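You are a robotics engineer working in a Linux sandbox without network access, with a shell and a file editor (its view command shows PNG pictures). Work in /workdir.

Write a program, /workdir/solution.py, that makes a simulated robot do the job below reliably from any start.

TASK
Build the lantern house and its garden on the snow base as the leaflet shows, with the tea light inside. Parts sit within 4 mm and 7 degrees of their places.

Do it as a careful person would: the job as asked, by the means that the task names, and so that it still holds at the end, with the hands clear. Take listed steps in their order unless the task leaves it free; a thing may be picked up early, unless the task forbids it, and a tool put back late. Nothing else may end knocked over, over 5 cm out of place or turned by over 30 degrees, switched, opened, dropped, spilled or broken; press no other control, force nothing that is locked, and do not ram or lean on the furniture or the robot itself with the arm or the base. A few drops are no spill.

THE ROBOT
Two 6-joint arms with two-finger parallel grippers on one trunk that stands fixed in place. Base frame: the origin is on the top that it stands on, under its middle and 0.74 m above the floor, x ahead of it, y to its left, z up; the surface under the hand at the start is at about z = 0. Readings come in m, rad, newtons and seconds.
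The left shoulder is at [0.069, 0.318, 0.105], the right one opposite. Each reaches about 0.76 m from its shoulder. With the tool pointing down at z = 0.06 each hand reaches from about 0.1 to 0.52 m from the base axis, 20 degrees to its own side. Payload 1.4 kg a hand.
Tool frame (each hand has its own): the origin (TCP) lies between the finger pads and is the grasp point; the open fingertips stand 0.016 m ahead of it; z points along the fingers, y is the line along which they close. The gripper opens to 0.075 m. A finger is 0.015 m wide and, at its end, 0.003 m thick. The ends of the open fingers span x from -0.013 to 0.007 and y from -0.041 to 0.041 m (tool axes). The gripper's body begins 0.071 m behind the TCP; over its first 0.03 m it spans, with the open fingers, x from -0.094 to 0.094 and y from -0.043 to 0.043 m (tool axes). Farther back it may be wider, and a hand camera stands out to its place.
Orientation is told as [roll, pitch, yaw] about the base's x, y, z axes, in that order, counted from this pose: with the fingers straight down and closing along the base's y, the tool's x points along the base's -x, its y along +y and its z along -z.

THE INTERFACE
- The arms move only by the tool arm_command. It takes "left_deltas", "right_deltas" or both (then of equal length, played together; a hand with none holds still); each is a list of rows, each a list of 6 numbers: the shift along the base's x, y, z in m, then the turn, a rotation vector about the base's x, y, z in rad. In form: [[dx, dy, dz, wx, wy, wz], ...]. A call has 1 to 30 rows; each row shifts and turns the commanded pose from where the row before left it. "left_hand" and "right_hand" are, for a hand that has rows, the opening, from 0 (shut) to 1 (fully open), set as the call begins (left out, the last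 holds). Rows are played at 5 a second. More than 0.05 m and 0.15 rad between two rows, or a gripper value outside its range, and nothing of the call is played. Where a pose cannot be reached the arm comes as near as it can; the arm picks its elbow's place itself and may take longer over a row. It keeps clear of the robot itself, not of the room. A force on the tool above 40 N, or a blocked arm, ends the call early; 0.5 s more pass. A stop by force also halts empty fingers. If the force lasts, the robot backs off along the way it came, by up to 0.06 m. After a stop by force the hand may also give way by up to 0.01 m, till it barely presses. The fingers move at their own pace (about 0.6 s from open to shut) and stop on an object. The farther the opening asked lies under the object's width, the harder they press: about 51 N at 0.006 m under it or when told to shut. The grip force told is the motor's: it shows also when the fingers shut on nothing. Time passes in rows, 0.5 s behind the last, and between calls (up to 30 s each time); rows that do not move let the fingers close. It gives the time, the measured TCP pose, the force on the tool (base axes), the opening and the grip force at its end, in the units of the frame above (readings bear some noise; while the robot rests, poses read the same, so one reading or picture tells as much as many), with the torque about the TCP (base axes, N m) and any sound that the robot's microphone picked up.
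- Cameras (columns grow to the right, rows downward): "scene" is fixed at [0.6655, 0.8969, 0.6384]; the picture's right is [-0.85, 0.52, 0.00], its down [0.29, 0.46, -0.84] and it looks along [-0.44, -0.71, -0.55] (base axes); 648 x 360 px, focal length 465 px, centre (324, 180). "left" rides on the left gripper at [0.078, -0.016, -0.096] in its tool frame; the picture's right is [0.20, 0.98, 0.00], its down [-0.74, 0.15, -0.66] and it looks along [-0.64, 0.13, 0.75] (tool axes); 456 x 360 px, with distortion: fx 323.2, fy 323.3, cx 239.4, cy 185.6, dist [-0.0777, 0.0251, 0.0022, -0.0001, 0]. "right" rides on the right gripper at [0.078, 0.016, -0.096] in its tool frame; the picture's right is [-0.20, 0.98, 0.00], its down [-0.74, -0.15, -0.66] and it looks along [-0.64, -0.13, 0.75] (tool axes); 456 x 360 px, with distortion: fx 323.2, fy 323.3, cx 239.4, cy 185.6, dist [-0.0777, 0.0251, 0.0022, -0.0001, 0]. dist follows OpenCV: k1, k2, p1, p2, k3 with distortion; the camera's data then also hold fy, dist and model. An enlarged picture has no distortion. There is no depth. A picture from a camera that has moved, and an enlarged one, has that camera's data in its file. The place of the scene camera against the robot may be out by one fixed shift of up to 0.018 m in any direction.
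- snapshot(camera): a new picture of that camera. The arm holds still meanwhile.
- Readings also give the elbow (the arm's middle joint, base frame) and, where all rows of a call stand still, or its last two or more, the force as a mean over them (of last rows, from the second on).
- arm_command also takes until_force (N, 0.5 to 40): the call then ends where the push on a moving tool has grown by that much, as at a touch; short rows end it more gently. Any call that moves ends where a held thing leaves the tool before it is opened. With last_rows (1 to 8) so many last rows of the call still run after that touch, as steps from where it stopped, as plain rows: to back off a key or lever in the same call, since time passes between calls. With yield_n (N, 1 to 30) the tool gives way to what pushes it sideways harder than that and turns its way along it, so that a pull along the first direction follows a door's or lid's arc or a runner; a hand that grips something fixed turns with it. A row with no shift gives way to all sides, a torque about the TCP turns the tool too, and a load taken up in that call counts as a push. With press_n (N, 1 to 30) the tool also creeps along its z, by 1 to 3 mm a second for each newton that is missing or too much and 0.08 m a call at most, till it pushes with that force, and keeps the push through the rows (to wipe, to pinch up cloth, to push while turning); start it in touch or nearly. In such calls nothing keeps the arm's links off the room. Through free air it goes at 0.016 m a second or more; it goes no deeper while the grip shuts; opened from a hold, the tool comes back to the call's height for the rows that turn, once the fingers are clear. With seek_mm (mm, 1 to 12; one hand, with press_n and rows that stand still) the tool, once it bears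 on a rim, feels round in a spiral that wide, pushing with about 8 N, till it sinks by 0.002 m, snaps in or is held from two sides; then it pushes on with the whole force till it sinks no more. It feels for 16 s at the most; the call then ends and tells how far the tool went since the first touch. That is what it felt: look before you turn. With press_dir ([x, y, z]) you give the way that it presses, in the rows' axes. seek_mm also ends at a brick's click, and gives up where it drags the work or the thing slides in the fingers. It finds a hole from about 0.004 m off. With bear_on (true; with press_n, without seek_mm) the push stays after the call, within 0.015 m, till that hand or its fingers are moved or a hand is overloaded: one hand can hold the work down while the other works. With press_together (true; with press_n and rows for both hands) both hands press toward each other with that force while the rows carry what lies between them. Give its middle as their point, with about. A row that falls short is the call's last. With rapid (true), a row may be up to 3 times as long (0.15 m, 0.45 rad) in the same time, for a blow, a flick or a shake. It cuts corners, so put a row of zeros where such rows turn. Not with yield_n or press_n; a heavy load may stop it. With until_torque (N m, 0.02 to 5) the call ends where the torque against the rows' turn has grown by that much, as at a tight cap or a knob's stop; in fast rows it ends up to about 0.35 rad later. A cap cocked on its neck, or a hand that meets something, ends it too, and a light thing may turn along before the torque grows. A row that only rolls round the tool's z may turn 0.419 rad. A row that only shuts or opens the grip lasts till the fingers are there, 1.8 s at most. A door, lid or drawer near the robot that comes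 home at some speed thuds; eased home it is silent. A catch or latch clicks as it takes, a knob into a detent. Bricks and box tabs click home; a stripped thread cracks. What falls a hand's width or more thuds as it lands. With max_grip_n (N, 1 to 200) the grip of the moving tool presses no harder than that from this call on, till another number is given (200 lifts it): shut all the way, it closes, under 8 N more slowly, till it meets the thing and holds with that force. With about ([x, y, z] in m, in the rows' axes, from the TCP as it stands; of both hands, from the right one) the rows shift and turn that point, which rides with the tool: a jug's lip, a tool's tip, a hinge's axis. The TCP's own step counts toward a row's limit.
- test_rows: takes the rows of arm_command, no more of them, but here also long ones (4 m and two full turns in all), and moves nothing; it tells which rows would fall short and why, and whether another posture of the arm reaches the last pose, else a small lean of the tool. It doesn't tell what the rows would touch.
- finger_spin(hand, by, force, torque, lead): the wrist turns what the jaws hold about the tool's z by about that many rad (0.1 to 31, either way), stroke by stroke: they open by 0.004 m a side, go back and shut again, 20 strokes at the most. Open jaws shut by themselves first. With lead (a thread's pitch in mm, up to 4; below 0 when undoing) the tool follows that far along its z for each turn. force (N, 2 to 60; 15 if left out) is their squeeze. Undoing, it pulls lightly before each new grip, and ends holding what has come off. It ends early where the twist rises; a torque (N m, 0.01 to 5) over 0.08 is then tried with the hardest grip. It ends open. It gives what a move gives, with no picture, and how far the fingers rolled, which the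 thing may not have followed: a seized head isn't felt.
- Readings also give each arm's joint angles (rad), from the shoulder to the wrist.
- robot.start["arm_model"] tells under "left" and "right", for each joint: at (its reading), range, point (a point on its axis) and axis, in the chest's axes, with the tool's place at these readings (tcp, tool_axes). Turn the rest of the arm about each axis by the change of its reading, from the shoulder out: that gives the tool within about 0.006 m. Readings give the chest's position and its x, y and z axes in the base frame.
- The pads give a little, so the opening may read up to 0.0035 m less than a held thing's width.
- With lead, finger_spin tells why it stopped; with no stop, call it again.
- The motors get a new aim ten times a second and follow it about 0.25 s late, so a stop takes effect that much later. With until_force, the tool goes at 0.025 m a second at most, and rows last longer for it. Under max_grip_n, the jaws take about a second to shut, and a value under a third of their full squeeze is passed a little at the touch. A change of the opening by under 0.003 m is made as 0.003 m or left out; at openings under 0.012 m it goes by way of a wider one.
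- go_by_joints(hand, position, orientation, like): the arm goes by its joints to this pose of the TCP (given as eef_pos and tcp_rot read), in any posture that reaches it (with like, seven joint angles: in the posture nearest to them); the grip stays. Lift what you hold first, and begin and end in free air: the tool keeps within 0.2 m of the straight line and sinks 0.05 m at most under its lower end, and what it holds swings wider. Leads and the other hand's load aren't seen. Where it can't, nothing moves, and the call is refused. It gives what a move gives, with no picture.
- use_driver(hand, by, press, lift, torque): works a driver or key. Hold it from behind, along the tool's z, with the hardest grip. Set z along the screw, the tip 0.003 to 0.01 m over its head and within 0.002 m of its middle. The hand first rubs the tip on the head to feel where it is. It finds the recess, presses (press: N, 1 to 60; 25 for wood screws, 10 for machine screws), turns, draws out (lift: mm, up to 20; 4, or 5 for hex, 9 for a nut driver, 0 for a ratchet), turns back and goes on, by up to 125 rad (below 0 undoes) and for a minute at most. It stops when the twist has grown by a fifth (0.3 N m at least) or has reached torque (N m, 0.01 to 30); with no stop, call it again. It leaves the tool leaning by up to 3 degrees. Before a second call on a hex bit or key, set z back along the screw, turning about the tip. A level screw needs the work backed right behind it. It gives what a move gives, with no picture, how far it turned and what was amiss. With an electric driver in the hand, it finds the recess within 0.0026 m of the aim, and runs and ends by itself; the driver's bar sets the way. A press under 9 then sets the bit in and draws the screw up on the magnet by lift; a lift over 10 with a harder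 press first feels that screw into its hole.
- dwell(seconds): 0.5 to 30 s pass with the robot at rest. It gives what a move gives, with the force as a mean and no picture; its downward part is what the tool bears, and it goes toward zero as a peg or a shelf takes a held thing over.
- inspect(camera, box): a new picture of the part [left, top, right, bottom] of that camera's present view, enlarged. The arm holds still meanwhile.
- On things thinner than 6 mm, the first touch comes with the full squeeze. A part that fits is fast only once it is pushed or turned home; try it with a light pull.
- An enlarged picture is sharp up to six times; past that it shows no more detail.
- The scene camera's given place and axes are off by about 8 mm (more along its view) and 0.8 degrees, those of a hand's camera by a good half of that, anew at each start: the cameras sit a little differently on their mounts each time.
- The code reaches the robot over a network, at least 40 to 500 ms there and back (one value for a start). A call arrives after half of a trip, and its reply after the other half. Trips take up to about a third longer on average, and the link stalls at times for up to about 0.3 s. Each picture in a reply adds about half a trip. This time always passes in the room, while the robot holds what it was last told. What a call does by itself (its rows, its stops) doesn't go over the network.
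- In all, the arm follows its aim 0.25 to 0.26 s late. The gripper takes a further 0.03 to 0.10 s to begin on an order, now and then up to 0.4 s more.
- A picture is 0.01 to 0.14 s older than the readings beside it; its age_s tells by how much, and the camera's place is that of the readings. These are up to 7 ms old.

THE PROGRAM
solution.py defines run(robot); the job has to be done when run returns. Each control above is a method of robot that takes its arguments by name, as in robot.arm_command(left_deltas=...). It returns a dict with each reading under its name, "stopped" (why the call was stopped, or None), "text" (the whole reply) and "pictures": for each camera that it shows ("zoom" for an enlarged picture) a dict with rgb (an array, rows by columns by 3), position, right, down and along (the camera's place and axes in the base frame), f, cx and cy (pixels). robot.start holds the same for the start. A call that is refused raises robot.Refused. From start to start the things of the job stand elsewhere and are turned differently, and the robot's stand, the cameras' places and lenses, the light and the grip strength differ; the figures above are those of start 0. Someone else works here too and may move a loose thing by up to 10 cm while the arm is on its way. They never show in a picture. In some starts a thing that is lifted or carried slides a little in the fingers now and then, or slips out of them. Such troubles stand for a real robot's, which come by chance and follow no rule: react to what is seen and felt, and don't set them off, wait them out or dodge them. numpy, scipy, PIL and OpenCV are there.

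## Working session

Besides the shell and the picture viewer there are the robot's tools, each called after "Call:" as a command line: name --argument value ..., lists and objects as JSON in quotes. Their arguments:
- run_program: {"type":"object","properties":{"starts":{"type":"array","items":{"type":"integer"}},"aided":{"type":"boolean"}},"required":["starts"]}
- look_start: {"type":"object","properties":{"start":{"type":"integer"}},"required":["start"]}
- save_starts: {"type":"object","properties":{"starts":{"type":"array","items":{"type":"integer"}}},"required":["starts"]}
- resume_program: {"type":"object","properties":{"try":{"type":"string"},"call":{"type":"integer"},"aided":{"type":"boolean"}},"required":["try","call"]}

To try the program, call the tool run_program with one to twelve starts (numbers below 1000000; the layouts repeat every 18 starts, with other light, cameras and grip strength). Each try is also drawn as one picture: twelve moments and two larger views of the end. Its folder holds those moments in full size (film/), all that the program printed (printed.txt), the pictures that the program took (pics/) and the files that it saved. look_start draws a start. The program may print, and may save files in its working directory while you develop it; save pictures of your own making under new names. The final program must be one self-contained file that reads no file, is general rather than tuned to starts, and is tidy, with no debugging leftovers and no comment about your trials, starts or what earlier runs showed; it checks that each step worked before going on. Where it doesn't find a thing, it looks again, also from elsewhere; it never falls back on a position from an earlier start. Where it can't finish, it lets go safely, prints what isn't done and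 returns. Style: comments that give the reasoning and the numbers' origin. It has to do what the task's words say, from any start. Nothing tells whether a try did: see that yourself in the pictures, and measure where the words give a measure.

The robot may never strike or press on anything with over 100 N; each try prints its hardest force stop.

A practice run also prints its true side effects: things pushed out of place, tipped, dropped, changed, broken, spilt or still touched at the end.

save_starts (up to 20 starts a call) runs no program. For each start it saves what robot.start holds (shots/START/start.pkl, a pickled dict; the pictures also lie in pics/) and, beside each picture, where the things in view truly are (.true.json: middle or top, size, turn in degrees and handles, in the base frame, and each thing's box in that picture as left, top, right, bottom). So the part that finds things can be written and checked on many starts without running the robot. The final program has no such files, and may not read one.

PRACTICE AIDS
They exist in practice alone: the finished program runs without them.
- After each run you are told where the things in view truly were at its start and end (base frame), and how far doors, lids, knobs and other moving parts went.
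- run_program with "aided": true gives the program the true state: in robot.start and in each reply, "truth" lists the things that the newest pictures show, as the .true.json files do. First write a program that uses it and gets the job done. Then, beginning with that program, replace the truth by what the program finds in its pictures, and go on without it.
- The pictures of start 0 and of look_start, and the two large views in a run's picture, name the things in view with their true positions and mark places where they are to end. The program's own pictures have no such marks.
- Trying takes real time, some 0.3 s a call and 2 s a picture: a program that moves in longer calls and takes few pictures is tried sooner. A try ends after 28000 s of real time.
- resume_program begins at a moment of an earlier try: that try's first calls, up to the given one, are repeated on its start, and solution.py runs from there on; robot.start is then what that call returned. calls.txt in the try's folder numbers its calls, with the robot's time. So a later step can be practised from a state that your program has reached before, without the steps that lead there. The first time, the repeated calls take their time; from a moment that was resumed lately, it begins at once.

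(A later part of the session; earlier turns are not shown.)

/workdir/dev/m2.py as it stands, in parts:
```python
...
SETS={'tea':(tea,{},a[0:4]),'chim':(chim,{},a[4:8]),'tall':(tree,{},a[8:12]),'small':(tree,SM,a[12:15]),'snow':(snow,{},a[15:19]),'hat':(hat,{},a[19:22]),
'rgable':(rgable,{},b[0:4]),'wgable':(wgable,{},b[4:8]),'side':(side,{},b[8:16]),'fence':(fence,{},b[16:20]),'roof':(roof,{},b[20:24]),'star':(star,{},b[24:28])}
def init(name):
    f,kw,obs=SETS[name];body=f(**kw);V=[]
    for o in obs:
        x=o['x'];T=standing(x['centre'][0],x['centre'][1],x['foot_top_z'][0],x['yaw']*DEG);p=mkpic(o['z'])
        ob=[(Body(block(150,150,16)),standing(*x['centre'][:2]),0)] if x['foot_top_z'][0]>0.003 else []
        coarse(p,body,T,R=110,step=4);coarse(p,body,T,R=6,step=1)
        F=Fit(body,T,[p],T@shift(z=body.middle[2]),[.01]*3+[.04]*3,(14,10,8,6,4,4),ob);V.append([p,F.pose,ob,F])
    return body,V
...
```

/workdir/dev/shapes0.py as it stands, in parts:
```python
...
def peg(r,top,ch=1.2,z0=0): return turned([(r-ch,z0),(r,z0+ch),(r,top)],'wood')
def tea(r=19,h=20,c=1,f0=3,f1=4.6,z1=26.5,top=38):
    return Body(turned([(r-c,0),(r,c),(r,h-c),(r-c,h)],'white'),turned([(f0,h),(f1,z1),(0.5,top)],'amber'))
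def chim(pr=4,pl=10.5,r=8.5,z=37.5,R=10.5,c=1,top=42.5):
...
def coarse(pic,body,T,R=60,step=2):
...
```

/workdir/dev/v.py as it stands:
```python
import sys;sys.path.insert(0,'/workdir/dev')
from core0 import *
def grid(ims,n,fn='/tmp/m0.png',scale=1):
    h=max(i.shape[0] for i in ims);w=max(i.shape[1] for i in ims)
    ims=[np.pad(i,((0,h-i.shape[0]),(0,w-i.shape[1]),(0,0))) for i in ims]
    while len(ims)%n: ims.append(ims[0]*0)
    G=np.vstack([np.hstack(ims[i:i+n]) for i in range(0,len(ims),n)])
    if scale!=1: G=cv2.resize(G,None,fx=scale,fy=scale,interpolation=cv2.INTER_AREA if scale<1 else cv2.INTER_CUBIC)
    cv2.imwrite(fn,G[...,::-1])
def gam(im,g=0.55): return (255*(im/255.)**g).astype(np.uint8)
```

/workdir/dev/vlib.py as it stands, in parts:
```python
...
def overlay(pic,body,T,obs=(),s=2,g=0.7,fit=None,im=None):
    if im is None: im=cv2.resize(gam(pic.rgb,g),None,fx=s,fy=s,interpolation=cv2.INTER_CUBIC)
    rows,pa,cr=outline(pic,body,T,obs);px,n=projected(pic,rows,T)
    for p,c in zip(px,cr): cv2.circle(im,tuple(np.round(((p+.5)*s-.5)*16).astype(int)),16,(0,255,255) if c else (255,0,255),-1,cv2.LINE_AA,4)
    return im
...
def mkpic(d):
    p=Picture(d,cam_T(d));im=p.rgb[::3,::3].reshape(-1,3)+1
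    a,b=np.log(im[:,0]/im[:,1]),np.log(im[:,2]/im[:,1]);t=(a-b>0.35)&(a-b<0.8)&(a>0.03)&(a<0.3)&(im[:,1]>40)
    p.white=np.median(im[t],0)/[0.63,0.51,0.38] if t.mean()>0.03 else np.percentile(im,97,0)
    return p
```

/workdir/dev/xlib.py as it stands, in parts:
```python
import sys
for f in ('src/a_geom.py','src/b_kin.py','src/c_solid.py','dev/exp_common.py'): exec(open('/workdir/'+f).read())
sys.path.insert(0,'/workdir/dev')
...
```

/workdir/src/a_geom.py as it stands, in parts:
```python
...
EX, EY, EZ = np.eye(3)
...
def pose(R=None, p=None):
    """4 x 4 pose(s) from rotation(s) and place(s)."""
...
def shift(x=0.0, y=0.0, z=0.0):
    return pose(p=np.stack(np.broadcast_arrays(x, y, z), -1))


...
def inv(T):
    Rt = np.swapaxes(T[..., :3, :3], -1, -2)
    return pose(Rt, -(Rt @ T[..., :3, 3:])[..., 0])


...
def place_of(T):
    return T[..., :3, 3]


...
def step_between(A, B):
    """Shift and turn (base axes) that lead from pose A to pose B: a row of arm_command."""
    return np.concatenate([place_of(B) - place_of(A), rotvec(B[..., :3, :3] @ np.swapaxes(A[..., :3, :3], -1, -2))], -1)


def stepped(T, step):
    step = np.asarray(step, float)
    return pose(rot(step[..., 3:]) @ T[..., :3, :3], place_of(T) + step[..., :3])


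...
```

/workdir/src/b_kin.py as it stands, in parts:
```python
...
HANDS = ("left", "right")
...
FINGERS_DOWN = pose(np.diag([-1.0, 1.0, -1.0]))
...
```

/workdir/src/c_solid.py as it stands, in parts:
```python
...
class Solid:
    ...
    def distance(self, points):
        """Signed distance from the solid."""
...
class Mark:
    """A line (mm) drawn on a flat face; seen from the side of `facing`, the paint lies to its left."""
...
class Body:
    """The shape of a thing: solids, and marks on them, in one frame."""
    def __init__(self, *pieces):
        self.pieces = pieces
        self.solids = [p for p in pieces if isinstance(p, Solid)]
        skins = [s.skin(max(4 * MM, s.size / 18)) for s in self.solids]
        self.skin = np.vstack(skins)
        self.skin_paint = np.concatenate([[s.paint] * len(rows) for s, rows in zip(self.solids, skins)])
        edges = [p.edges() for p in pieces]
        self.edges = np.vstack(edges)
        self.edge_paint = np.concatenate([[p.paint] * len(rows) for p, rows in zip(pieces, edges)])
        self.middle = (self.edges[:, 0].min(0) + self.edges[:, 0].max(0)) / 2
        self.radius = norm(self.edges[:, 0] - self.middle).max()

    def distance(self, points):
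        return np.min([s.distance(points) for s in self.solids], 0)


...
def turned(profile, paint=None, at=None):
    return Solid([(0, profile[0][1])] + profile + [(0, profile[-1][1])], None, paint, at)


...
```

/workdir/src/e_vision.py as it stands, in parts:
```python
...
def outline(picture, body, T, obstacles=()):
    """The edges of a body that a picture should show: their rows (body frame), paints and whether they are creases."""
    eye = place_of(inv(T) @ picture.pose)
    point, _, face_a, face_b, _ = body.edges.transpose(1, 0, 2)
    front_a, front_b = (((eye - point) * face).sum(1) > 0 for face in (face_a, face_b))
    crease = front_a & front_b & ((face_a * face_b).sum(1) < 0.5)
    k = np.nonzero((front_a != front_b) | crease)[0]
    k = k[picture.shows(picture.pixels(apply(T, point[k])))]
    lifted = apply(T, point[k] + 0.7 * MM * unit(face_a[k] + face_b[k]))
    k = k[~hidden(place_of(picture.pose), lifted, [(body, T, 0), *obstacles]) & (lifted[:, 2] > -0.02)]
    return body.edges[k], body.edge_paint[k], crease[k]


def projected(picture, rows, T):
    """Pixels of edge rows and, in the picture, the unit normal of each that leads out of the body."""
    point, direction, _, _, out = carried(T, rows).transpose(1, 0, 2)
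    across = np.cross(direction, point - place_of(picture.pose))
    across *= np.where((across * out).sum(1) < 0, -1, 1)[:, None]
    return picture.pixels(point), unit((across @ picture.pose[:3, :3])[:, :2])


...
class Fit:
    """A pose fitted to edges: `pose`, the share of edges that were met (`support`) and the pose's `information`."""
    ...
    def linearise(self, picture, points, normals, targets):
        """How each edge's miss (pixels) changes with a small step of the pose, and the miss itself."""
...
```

View /tmp/m0.png

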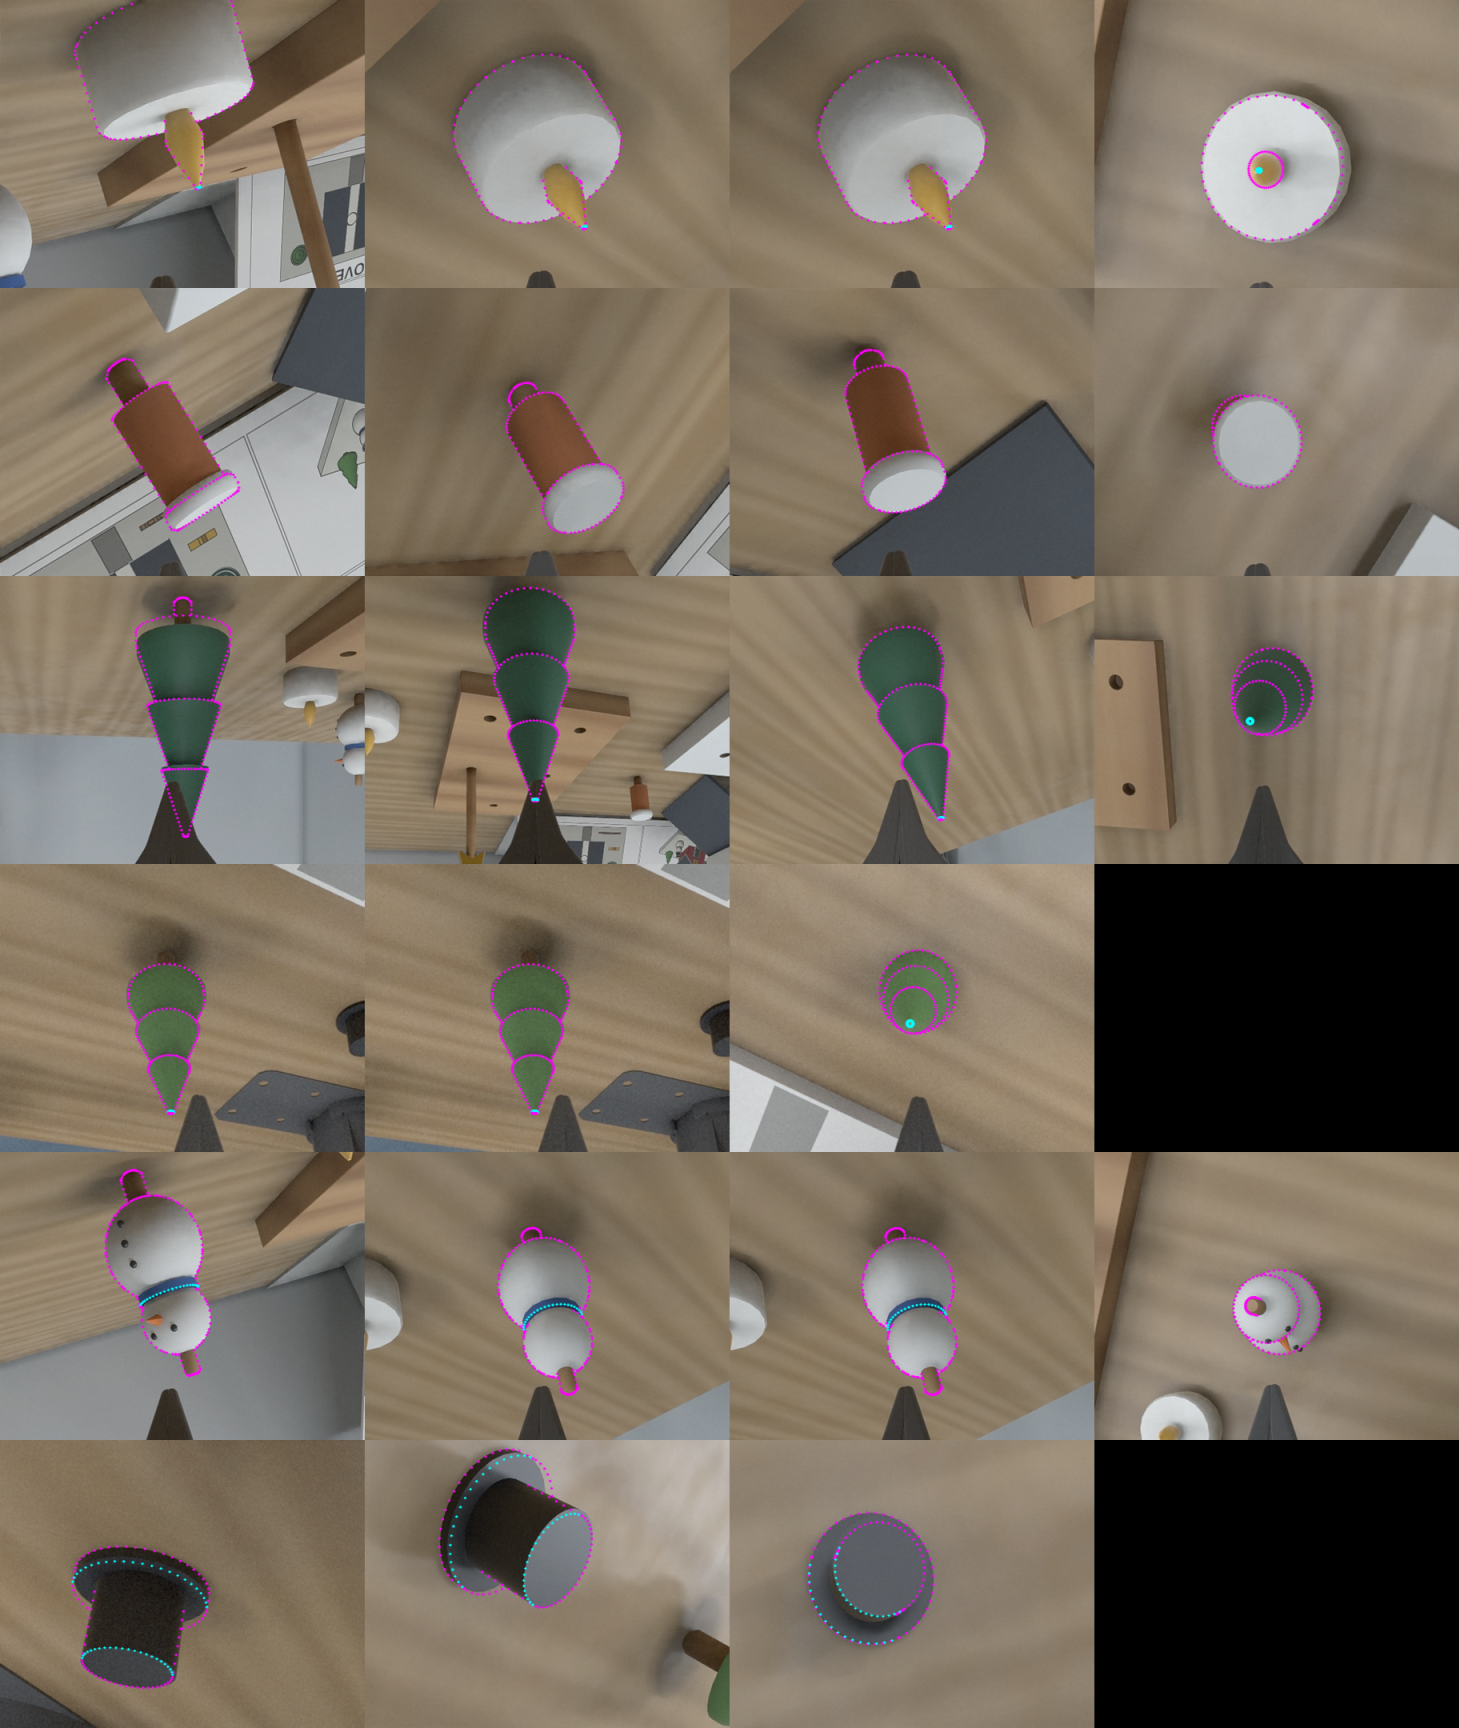

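```bash
cd /workdir/dev && python - <<'EOF'
s=open('shapes0.py').read()
s=s.replace("def tea(r=19,h=20,c=1,f0=3,f1=4.6,z1=26.5,top=38):\n    return Body(turned([(r-c,0),(r,c),(r,h-c),(r-c,h)],'white'),turned([(f0,h),(f1,z1),(0.5,top)],'amber'))",
"def tea(r=19,rt=19,h=20,c=1,cz=1,c0=1,f0=3,f1=4.6,z1=26.5,f2=3,top=38):\n    return Body(turned([(r-c0,0),(r,c0),(rt,h-cz),(rt-c,h)],'white'),turned([(f0,h),(f1,z1),(f2,32),(0.5,top)],'amber'))")
open('shapes0.py','w').write(s)
EOF
cat > m3.py <<'EOF'
from m2 import *
import inspect
from scipy.spatial import cKDTree
from scipy.optimize import least_squares
def shape_fit(f,kw,V,fixed,rounds=(6,4,3,3),sd=2.0):
    par={k:v.default for k,v in inspect.signature(f).parameters.items()};par.update(kw)
    free=[k for k in par if k not in fixed and k!='paint'];x0=np.array([par[k] for k in free],float);x=x0.copy()
    mk=lambda x:f(**{**par,**dict(zip(free,x))})
    for reach in rounds:
        body=mk(x);tg=[]
        for v in V:
            p,T,ob=v[:3];F=Fit(body,T,[p],T@shift(z=body.middle[2]),[.01]*3+[.03]*3,(reach,reach),ob);v[1]=F.pose;v[3]=F
            _,pt,n,t,pl,cr=F.found[0];k=pl>0.3;tg.append((t[k],n[k],pl[k]))
        def res1(body,p,T,t,n):
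            eye=place_of(inv(T)@p.pose);E=body.edges;fa,fb=(((eye-E[:,0])*E[:,j]).sum(1)>0 for j in(2,3))
            k=(fa!=fb)|(fa&fb&((E[:,2]*E[:,3]).sum(1)<0.5));px,nn=projected(p,E[k],T)
            q=lambda px,nn:np.c_[px,10*(nn[:,0]**2-nn[:,1]**2),20*nn[:,0]*nn[:,1]]
            j=cKDTree(q(px,nn)).query(q(t,n))[1];return ((t-px[j])*nn[j]).sum(1)*np.sign((nn[j]*n).sum(1))
        for it in range(3):
            body=mk(x);B=[mk(x+0.05*e) for e in np.eye(len(x))];H=np.diag(np.full(len(x),sd**-2.));g=-H@(x-x0);keep=[];al=[]
            for (p,T,ob,F),(t,n,w) in zip(V,tg):
                fr=T@shift(z=body.middle[2]);mv=lambda d:fr@stepped(np.eye(4),d)@inv(fr)@T
                r=res1(body,p,T,t,n);Js=np.clip(np.stack([(res1(b,p,T,t,n)-r)/0.05 for b in B],1),-30,30)
                hs=np.r_[[1e-5]*3,[2e-4]*3];Jp=np.stack([np.clip(res1(body,p,mv(h*e),t,n)-r,-.3,.3)/h for e,h in zip(np.eye(6),hs)],1)
                W=w/(1+(r/(reach/3))**2)**2;Hp=np.linalg.inv((Jp.T*W)@Jp+np.diag([1e4]*3+[1e3]*3));C=(Js.T*W)@Jp
                H+=(Js.T*W)@Js-C@Hp@C.T;g+=-(Js.T*W)@r+C@Hp@((Jp.T*W)@r);keep.append((Hp,C,(Jp.T*W)@r,fr,T));al.append(r)
            dx=np.linalg.solve(H,g);x+=dx
            for v,(Hp,C,gp,fr,T) in zip(V,keep): v[1]=fr@stepped(np.eye(4),-Hp@(gp+C.T@dx))@inv(fr)@T
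    s=np.sqrt(np.diag(np.linalg.inv(H)))
    print(' '.join(f'{k}={v:.2f}({e:.2f})' for k,v,e in zip(free,x,s)),'| med',np.median(np.abs(np.concatenate(al))).round(2),[round(float(v[3].support),2) for v in V])
    return mk(x)
FIX={'tea':['r'],'chim':['top'],'tall':['top'],'small':['top'],'snow':['top'],'hat':['R'],'rgable':['w'],'wgable':['w'],'side':['w'],'fence':['w'],'roof':['L','t'],'star':['t']}
if __name__=='__main__':
  ims=[]
  for name in sys.argv[1:]:
    body,V=init(name);print(name,end=': ');f,kw,_=SETS[name];body=shape_fit(f,kw,V,FIX[name])
    ims+=[overlay(p,body,T,ob,s=1) for p,T,ob,F in V[:4]]+[V[0][0].rgb.astype(np.uint8)*0]*(4-len(V[:4]))
    pickle.dump([v[:2] for v in V],open(f'/tmp/V_{name}.pkl','wb')) if 0 else 0
  grid(ims,4,scale=0.8)
EOF
python m3.py tea chim tall small snow hat;  python m3.py rgable wgable side fence roof star
```

```text
tea: rt=19.04(0.09) h=19.72(0.27) c=0.97(0.09) cz=1.69(0.23) c0=1.12(0.27) f0=2.72(0.14) f1=4.51(0.05) z1=25.79(0.31) f2=3.24(0.07) top=37.93(0.08) | med 0.22 [0.78, 0.87, 0.86, 0.62]
chim: pr=3.99(0.06) pl=11.52(0.08) r=8.44(0.07) z=39.05(0.04) R=10.24(0.09) c=0.35(0.11) | med 0.16 [0.82, 0.94, 0.89, 0.9]
tall: z0=19.98(0.30) r0=21.93(0.24) z0b=25.25(0.60) r1a=13.27(0.28) z1=49.95(0.29) r1=17.45(0.21) r2a=7.84(0.19) z2=78.04(0.26) r2=11.31(0.15) tip=0.97(0.14) pr=3.86(0.17) | med 0.11 [0.82, 0.72, 0.92, 0.4]
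small: z0=13.08(0.80) r0=18.45(0.44) z0b=17.10(0.96) r1a=11.03(0.58) z1=34.09(0.54) r1=14.76(0.35) r2a=6.54(0.32) z2=53.67(0.31) r2=9.57(0.24) tip=1.37(0.15) pr=4.00(2.00) | med 0.13 [0.98, 0.97, 0.56]
snow: R=17.92(0.06) zc=27.80(0.12) r=12.97(0.05) zh=54.13(0.09) sr=11.34(0.06) s0=42.63(0.15) s1=45.66(0.17) pr=2.95(0.05) p0=3.47(0.11) | med 0.16 [0.76, 0.92, 0.92, 0.82]
hat: t=2.95(0.08) r=9.55(0.03) top=18.16(0.11) | med 0.21 [0.76, 0.74, 0.86]
rgable: e=64.66(0.42) top=109.26(0.62) dw=15.21(0.07) dh=47.31(0.34) ww=13.21(0.08) w0=55.46(0.38) w1=83.68(0.52) | med 0.09 [0.92, 0.85, 0.85, 0.17]
wgable: e=64.92(0.49) top=110.09(0.68) ww=15.16(0.11) w0=33.68(0.32) w1=66.05(0.47) | med 0.14 [0.96, 0.97, 0.98, 0.88]
side: h=62.53(0.05) a=4.89(0.05) b=31.39(0.06) w0=20.46(0.08) w1=48.76(0.07) | med 0.16 [0.96, 0.59, 0.93, 0.53, 0.99, 0.99, 0.99, 0.25]
fence: h=7.86(0.08) pw=3.94(0.02) pitch=15.07(0.02) sh=30.53(0.18) top=35.42(0.16) r0=18.47(0.09) r1=24.26(0.10) rw=36.14(0.09) rt=3.95(0.10) | med 0.36 [0.9, 0.92, 0.5, 0.85]
roof: w=59.85(0.09) rw=9.06(0.03) r0=59.12(0.26) top=78.75(0.26) hr=4.25(0.06) ez=2.61(0.26) ex=2.27(0.42) | med 0.14 [0.39, 0.92, 0.93, 0.95]
star: R=18.51(0.21) r=8.11(0.15) zc=95.01(1.79) pr=4.14(0.05) | med 0.13 [0.71, 0.92, 0.86, 0.45]
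```

View /tmp/m0.png

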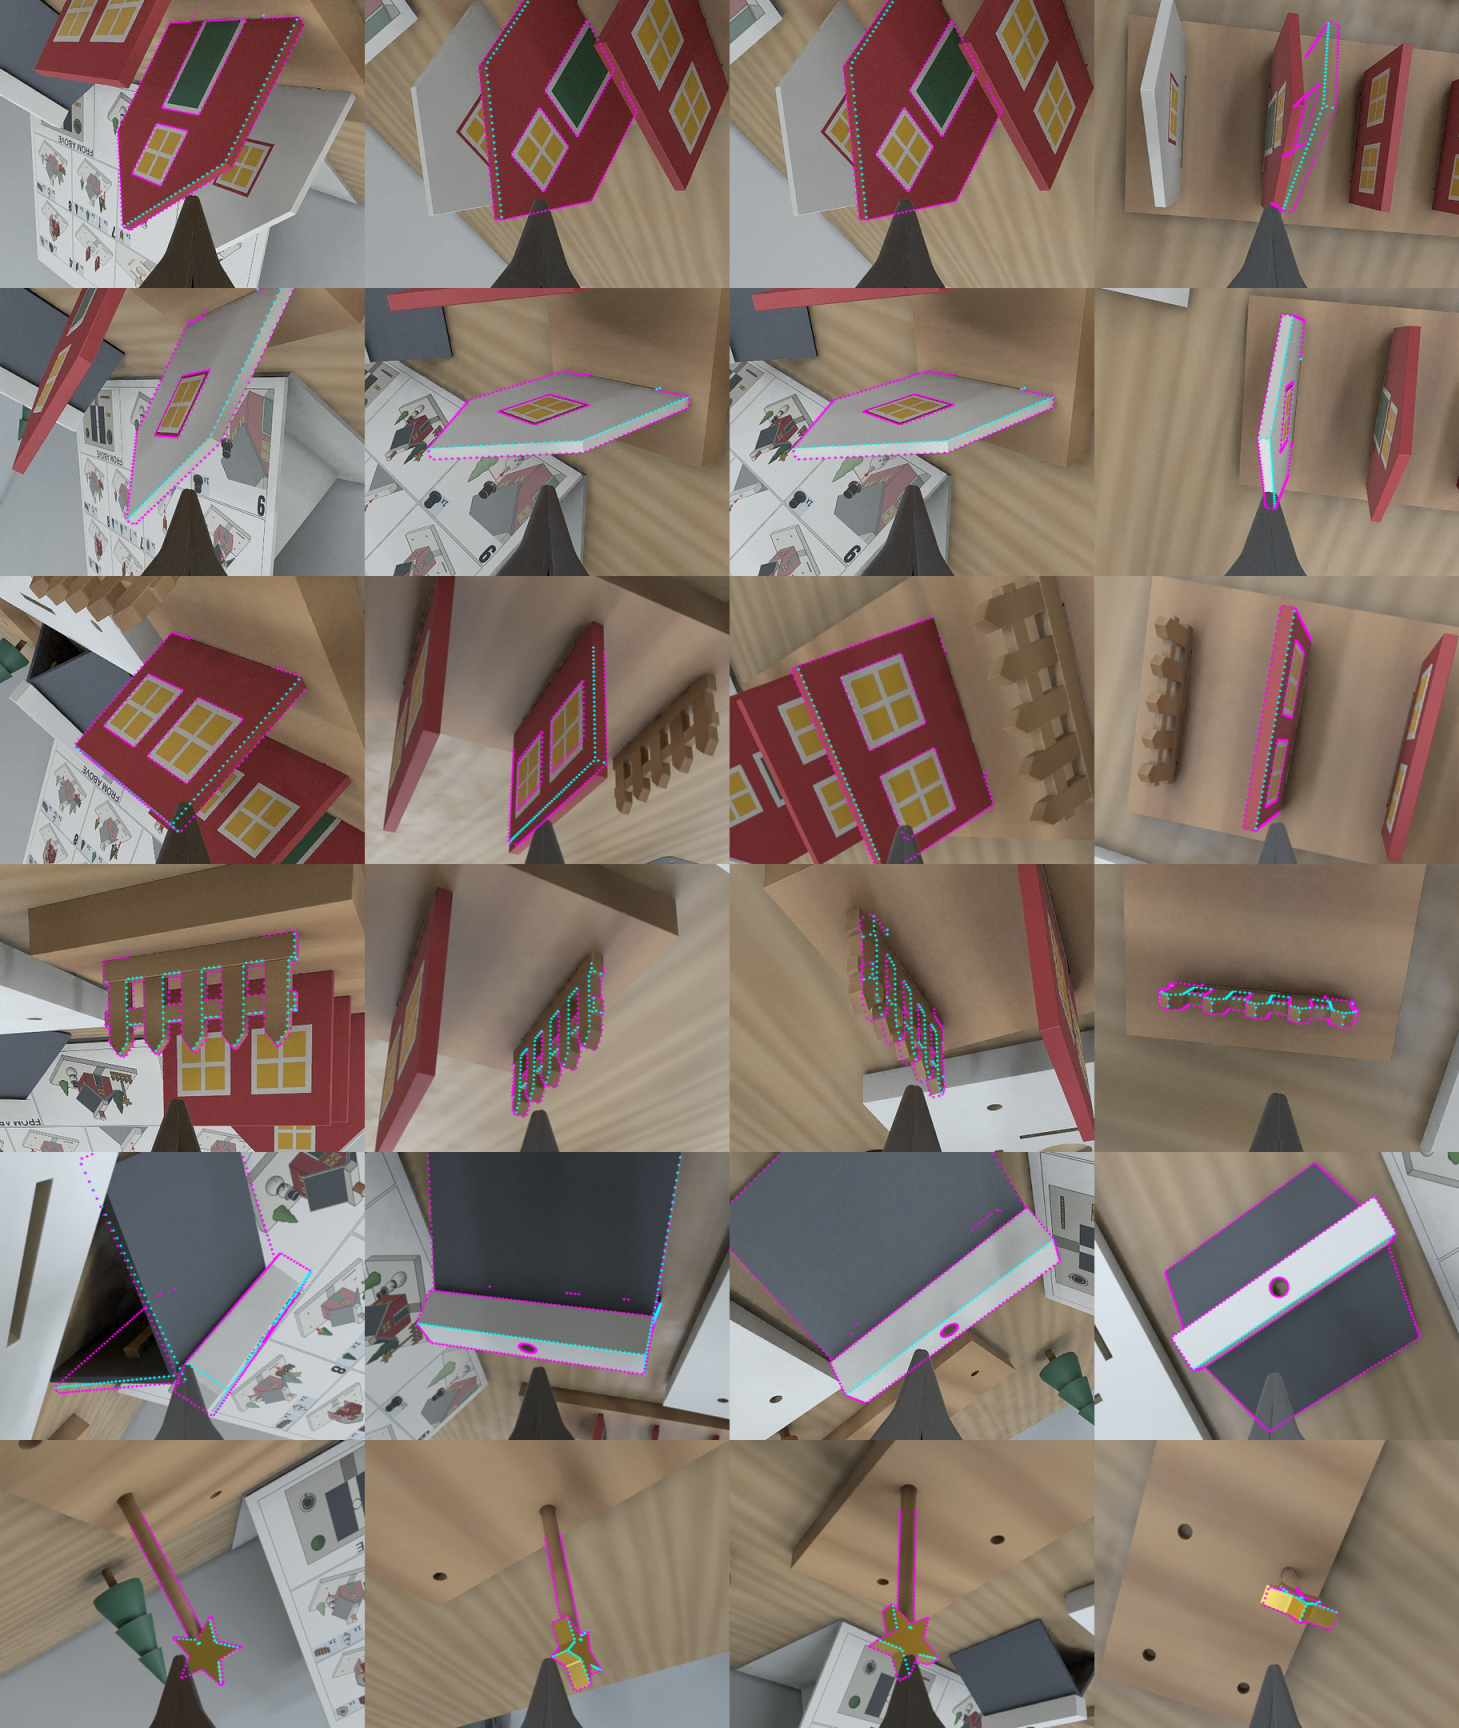

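```bash
cd /workdir && python - <<'EOF'
s=open('src/c_solid.py').read()
s=s.replace("""        self.skin = np.vstack(skins)
        self.skin_paint = np.concatenate([[s.paint] * len(rows) for s, rows in zip(self.solids, skins)])
""","""        self.skin = np.vstack(skins + [np.zeros((0, 2, 3))])
        self.skin_paint = np.repeat([s.paint for s in self.solids], [len(rows) for rows in skins])
""").replace("np.concatenate([[p.paint] * len(rows) for p, rows in zip(pieces, edges)])","np.repeat([p.paint for p in pieces], [len(rows) for rows in edges])")
s=s.replace("return np.min([s.distance(points) for s in self.solids], 0)","return np.min([np.ones(points.shape[:-1])] + [s.distance(points) for s in self.solids], 0)")
open('src/c_solid.py','w').write(s)
s=open('src/e_vision.py').read()
s=s.replace(" & (lifted[:, 2] > -0.02)]","]")
open('src/e_vision.py','w').write(s)
EOF
cd dev && cat > m4.py <<'EOF'
from m3 import *
def read_T(r,h): return pose(Rotation.from_euler('xyz',r[h+'_tcp_rot']).as_matrix(),r[h+'_eef_pos'])@FINGERS_DOWN
def fingers(xs=6.5,xk=6.5,x3=6.5,t0=2.5,zk=0,tk=6,t3=16,zt=16,xa=-3,za=16,xb=-20,yb=0,xc=-52,yc=2,gap=75):
    M=[]
    for s in(1,-1):
        o=[(x3,t3,-30),(xk,tk,zk),(xs,t0,zt-0.5),(xs,0.3,zt)];i=[(xs,0,zt),(xa,0,za),(xb,yb,0),(xc,yc,-30)]
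        f=lambda L:[(x,s*(y+gap/2),z) for x,y,z in L][::s]
        M+=[Mark(f(o),EX,'finger',False),Mark(f(i),-s*EY,'finger',False)]
    return Body(*M)
V=[];body=fingers()
for s in range(18):
    r=pickle.load(open(f'../shots/{s}/start.pkl','rb'))
    for h in HANDS:
        p=mkpic(r['pictures'][h]);p.pose=inv(read_T(r,h))@p.pose;M=p.pose.copy()
        sc=coarse(p,body,np.eye(4),R=26,step=2);T=M@inv(p.pose);p.pose=M
        F=Fit(body,np.eye(4),[p],M,[.003]*3+[.005]*3,(10,8,6,4,4),start=pose(p=place_of(T)))
        V.append([p,F.pose,[],F])
print([round(float(v[3].support),2) for v in V])
def shape_fit2():
    global body
    par={k:v.default for k,v in inspect.signature(fingers).parameters.items()};free=[k for k in par if k!='gap'];x0=np.array([par[k] for k in free],float);x=x0.copy()
    sd=np.array([1.0 if k in('xs','xk','x3','zt','yb','yc') else 3 for k in free]);mk=lambda x:fingers(**dict(zip(free,x)))
    for reach in(6,5,4,3,3,2,2):
        body=mk(x);B=[mk(x+0.05*e) for e in np.eye(len(x))];H=np.diag(sd**-2.);g=-H@(x-x0);al=[]
        for v in V:
            p=v[0];pr=np.array([.003]*3+[.005]*3);F=Fit(body,np.eye(4),[p],p.pose,pr,(reach,reach),start=v[1]);v[1]=T=F.pose;v[3]=F
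            if F.support<np.percentile([u[3].support for u in V],25):continue
            _,pt,n,t,pl,cr=F.found[0]
            def res(b):
                px,nn=projected(p,b.edges,T);j=cKDTree(np.c_[px,20*nn]).query(np.c_[t,20*n])[1];return ((t-px[j])*nn[j]).sum(1)
            r=res(body);Js=np.clip(np.stack([(res(b)-r)/0.05 for b in B],1),-10,10);Jp=-F.linearise(p,pt,n,t)[0]
            W=0.2*pl/(1+(r/(reach/3))**2)**2;Pi=np.diag(pr**-2);Hp=np.linalg.inv((Jp.T*W)@Jp+Pi);C=(Js.T*W)@Jp
            d=step_between(np.eye(4),inv(p.pose)@T@p.pose)
            H+=(Js.T*W)@Js-C@Hp@C.T;g+=-(Js.T*W)@r+C@Hp@((Jp.T*W)@r+Pi@d);al.append(r)
        x+=np.linalg.solve(H,g)
    print(' '.join(f'{k}={v:.2f}({e:.2f})' for k,v,e in zip(free,x,np.sqrt(np.diag(np.linalg.inv(H))))),np.median(np.abs(np.concatenate(al))))
shape_fit2()
print([round(float(v[3].support),2) for v in V])
D=np.array([step_between(v[0].pose,inv(v[1])@v[0].pose) for v in V])*[1e3,1e3,1e3,57.3,57.3,57.3]
print(D.mean(0),D.std(0),np.abs(D).max(0))
grid([overlay(v[0],body,v[1],s=2)[200:620] for v in V[:4]],2)
EOF
python m4.py
```

```text
[0.57, 0.44, 0.41, 0.24, 0.53, 0.56, 0.58, 0.58, 0.5, 0.4, 0.47, 0.54, 0.58, 0.59, 0.59, 0.49, 0.59, 0.49, 0.56, 0.49, 0.31, 0.37, 0.58, 0.5, 0.54, 0.58, 0.44, 0.56, 0.41, 0.5, 0.44, 0.55, 0.58, 0.39, 0.51, 0.43]
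xs=6.00(0.48) xk=5.50(0.54) x3=6.02(0.61) t0=2.63(0.23) zk=-9.57(0.97) tk=7.23(0.34) t3=14.81(0.63) zt=15.82(0.56) xa=-5.32(0.69) za=16.05(0.64) xb=-19.53(1.02) yb=0.04(0.22) xc=-49.02(1.25) yc=2.45(0.29) 0.200235139760494
[0.96, 0.91, 0.57, 0.47, 0.98, 0.79, 0.99, 1.0, 1.0, 0.9, 0.99, 0.77, 0.91, 0.97, 0.99, 0.93, 1.0, 0.94, 0.94, 0.95, 0.52, 0.93, 0.82, 0.95, 0.89, 0.91, 0.84, 0.62, 0.52, 0.95, 1.0, 0.95, 1.0, 1.0, 0.99, 0.99]
[ 0.0829 -0.0463  0.9982 -0.0478  0.007  -0.0009] [3.9845 2.5568 3.077  0.1792 0.0856 0.1261] [8.4203 6.1029 9.4116 0.4494 0.2111 0.2782]
```

View /tmp/m0.png

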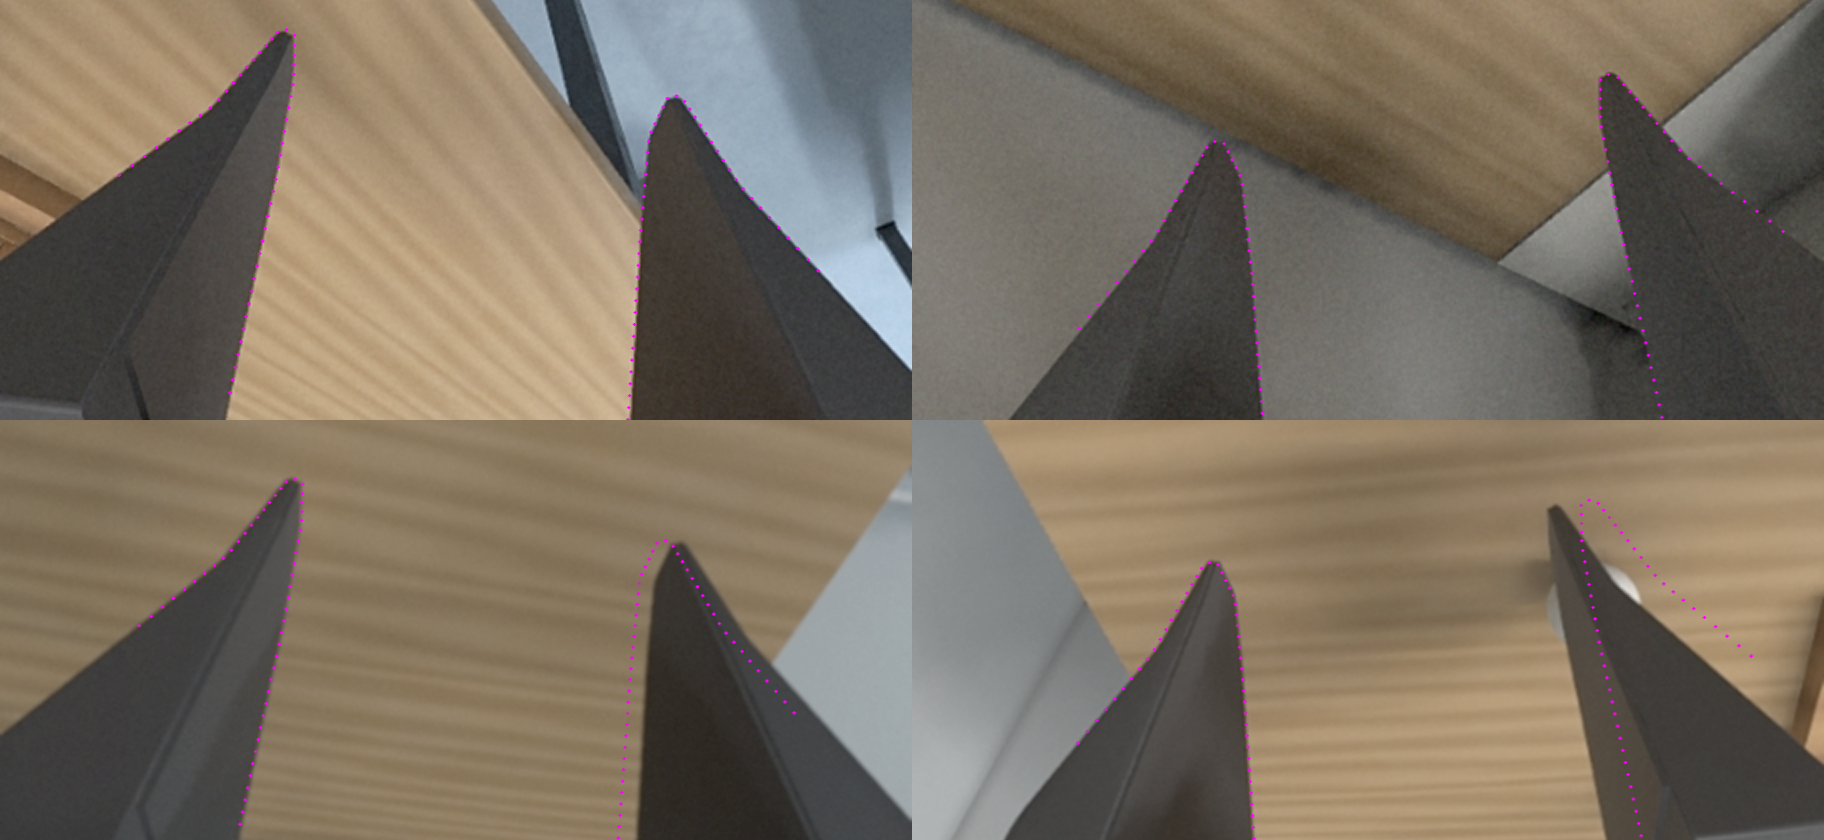

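```bash
cd /workdir/dev && python - <<'EOF'
from vlib import *
np.set_printoptions(precision=1,suppress=True,linewidth=200)
for s,h in ((0,'left'),(3,'right')):
    out,log,tr=pickle.load(open(f'../runs/008_start{s}/out.pkl','rb'))
    L=[l for l in log if l[0]==h];c0=np.mean([l[2] for l in L],0)
    print(s,h,c0)
    for i in range(1,len(L)):
        l=L[i];print(l[1],i%2,'dc',((l[2]-L[i-1][2])*1e3).round(0),'dr',((l[4]-L[i-1][4])*1e3).round(0),'lag',((l[2]-l[4])*1e3).round(0),'late',((l[4]-l[3])*1e3).round(0))
EOF
```

```text
0 left [-0.1 -0.2  2.1  1.1  1.6  0.1]
2 1 dc [14. 12.  8. 10. -8. -8.] dr [10.  8.  7.  7. -1. -5.] lag [ 2.  7.  3. -1. -2.  1.] late [ 0. -0.  0.  0.  0.  0.]
4 0 dc [-20.  -8. -11. -22.  -5.   8.] dr [-18.  -2.  -1. -21.  -7.   9.] lag [-0.  1. -6. -3. -0.  0.] late [0. 0. 0. 0. 0. 0.]
1 1 dc [  6.   8.   9.   0.  13. -11.] dr [  2.   1.   3.  -0.   9. -13.] lag [ 3.  8. -0. -2.  4.  3.] late [ 1.  0. -0.  0.  1.  1.]
2 0 dc [  0.   2. -11.  16. -22.  -0.] dr [ -2.   1.  -1.  10. -14.   2.] lag [  5.   9. -11.   4.  -4.   1.] late [0. 0. 0. 0. 0. 0.]
4 1 dc [-2. -0.  7.  7. 12.  8.] dr [ 2.  7. -2.  7.  2.  3.] lag [ 2.  2. -1.  4.  7.  6.] late [-3.  0.  0. -1. -2. -1.]
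1 0 dc [  8. -15.   0.  -1. -12.   8.] dr [  7. -15.   2.  -1.  -3.   8.] lag [ 3.  2. -3.  4. -2.  6.] late [0. 0. 0. 0. 0. 0.]
2 1 dc [  7.   1.   7. -16.   5. -14.] dr [ 6. -1.  5. -8.  0. -4.] lag [ 4.  5. -1. -4.  3. -3.] late [-1. -2.  2. -2. -2.  1.]
4 0 dc [-21.   4.   9.  -3.  10.  -2.] dr [-13.   5.   7.  -4.  10.  -4.] lag [-3.  4.  2. -3.  3. -1.] late [0. 0. 0. 0. 0. 0.]
1 1 dc [  5.  12. -27.   1.   7.  -5.] dr [  4.  11. -16.  -4.   8.  -2.] lag [-2.  5. -9.  2.  2. -4.] late [ 1.  0. -0.  0.  1. -1.]
2 0 dc [ 18.  -8.  22.   9. -18.  14.] dr [15. -9. 20.  6. -9. 10.] lag [ 2.  6. -7.  6. -6.  1.] late [0. 0. 0. 0. 0. 0.]
4 1 dc [-23.  -4. -12.  -4.  -7. -15.] dr [-17.   1. -13.   1. -10. -10.] lag [-5.  1. -7.  0. -3. -5.] late [-1. -0.  0.  0.  0.  1.]
1 0 dc [15. -2. 12.  4. 21. 14.] dr [ 8. -2.  9. -2. 12.  8.] lag [ 2.  1. -4.  6.  6.  1.] late [0. 0. 0. 0. 0. 0.]
2 1 dc [  1.  -3.  -0. -10. -22.   6.] dr [ 7. -6.  1. -5. -9.  7.] lag [-4.  4. -6.  1. -8.  1.] late [-0. -0.  0.  0. -0. -0.]
3 right [0.9 0.6 1.1 1.3 1.7 0.6]
2 1 dc [-25.   8.   5.  -0.  10.   4.] dr [-21.   0.   6.  -2.   7.   0.] lag [-4.  2. -1. -2.  6. -1.] late [ 1.  1.  2. -0.  1.  1.]
4 0 dc [  6.   9.  -5.  -3. -20.  15.] dr [  1.   7.  -8.  -0. -10.  14.] lag [ 1.  4.  2. -5. -3.  0.] late [0. 0. 0. 0. 0. 0.]
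1 1 dc [ 19.  -5.  -5.  12.  -2. -18.] dr [ 20.   7. -19.  15.  -2. -12.] lag [-0. -8. 16. -7. -3. -5.] late [-0.  0. -1.  0.  1.  2.]
2 0 dc [-12.  -7.   2.   7.  -1.   8.] dr [-10.  -0.   7.   0.  -4.   5.] lag [ -3. -14.  11.  -0.  -1.  -2.] late [0. 0. 0. 0. 0. 0.]
4 1 dc [-14.  -9.  -4.   0.  16.   7.] dr [-12. -13.  -5.   6.  10.   6.] lag [ -5. -10.  12.  -6.   5.  -0.] late [ 0. -0. -1.  0. -0. -2.]
1 0 dc [  0.  17.   6. -16.  -1. -16.] dr [ -2.   0.  14. -20.   2.  -9.] lag [-3.  6.  4. -2.  3. -7.] late [0. 0. 0. 0. 0. 0.]
2 1 dc [ 13. -12.  -1.   3. -15.  -1.] dr [12.  0. -1.  2. -8. -1.] lag [-2. -6.  4. -1. -5. -6.] late [-1. -1. -0. -1. -1. -2.]
4 0 dc [-3.  6. 11.  3. 11. 17.] dr [-2.  2. 10.  3.  2.  8.] lag [-3. -2.  5. -1.  4.  2.] late [0. 0. 0. 0. 0. 0.]
1 1 dc [ -6. -10. -11. -14.  -0.  -8.] dr [ -3.  -1. -21.  -5.   2.   1.] lag [ -6. -12.  15. -11.   2.  -7.] late [ 0.  0. -1.  0.  0.  0.]
2 0 dc [-2. 17.  5.  8. 10.  8.] dr [-4.  4.  8.  2.  5.  1.] lag [-4.  1. 11. -4.  8.  0.] late [0. 0. 0. 0. 0. 0.]
4 1 dc [  3. -15.  10.  -7.  -4. -15.] dr [  1.  -5.  17.  -9.   2. -10.] lag [-2. -9.  4. -2.  1. -5.] late [-0.  1. -1.  1. -1. -0.]
1 0 dc [  4.  11.   0.  -4. -17.  11.] dr [ 1. -1.  4. -4. -9. 10.] lag [ 1.  3.  1. -3. -6. -3.] late [0. 0. 0. 0. 0. 0.]
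2 1 dc [ 1. -7.  1.  7. 15.  7.] dr [ 3.  1. -3.  6.  7.  6.] lag [-2. -6.  5. -2.  2. -2.] late [-1. -1.  1. -1. -2. -1.]
```

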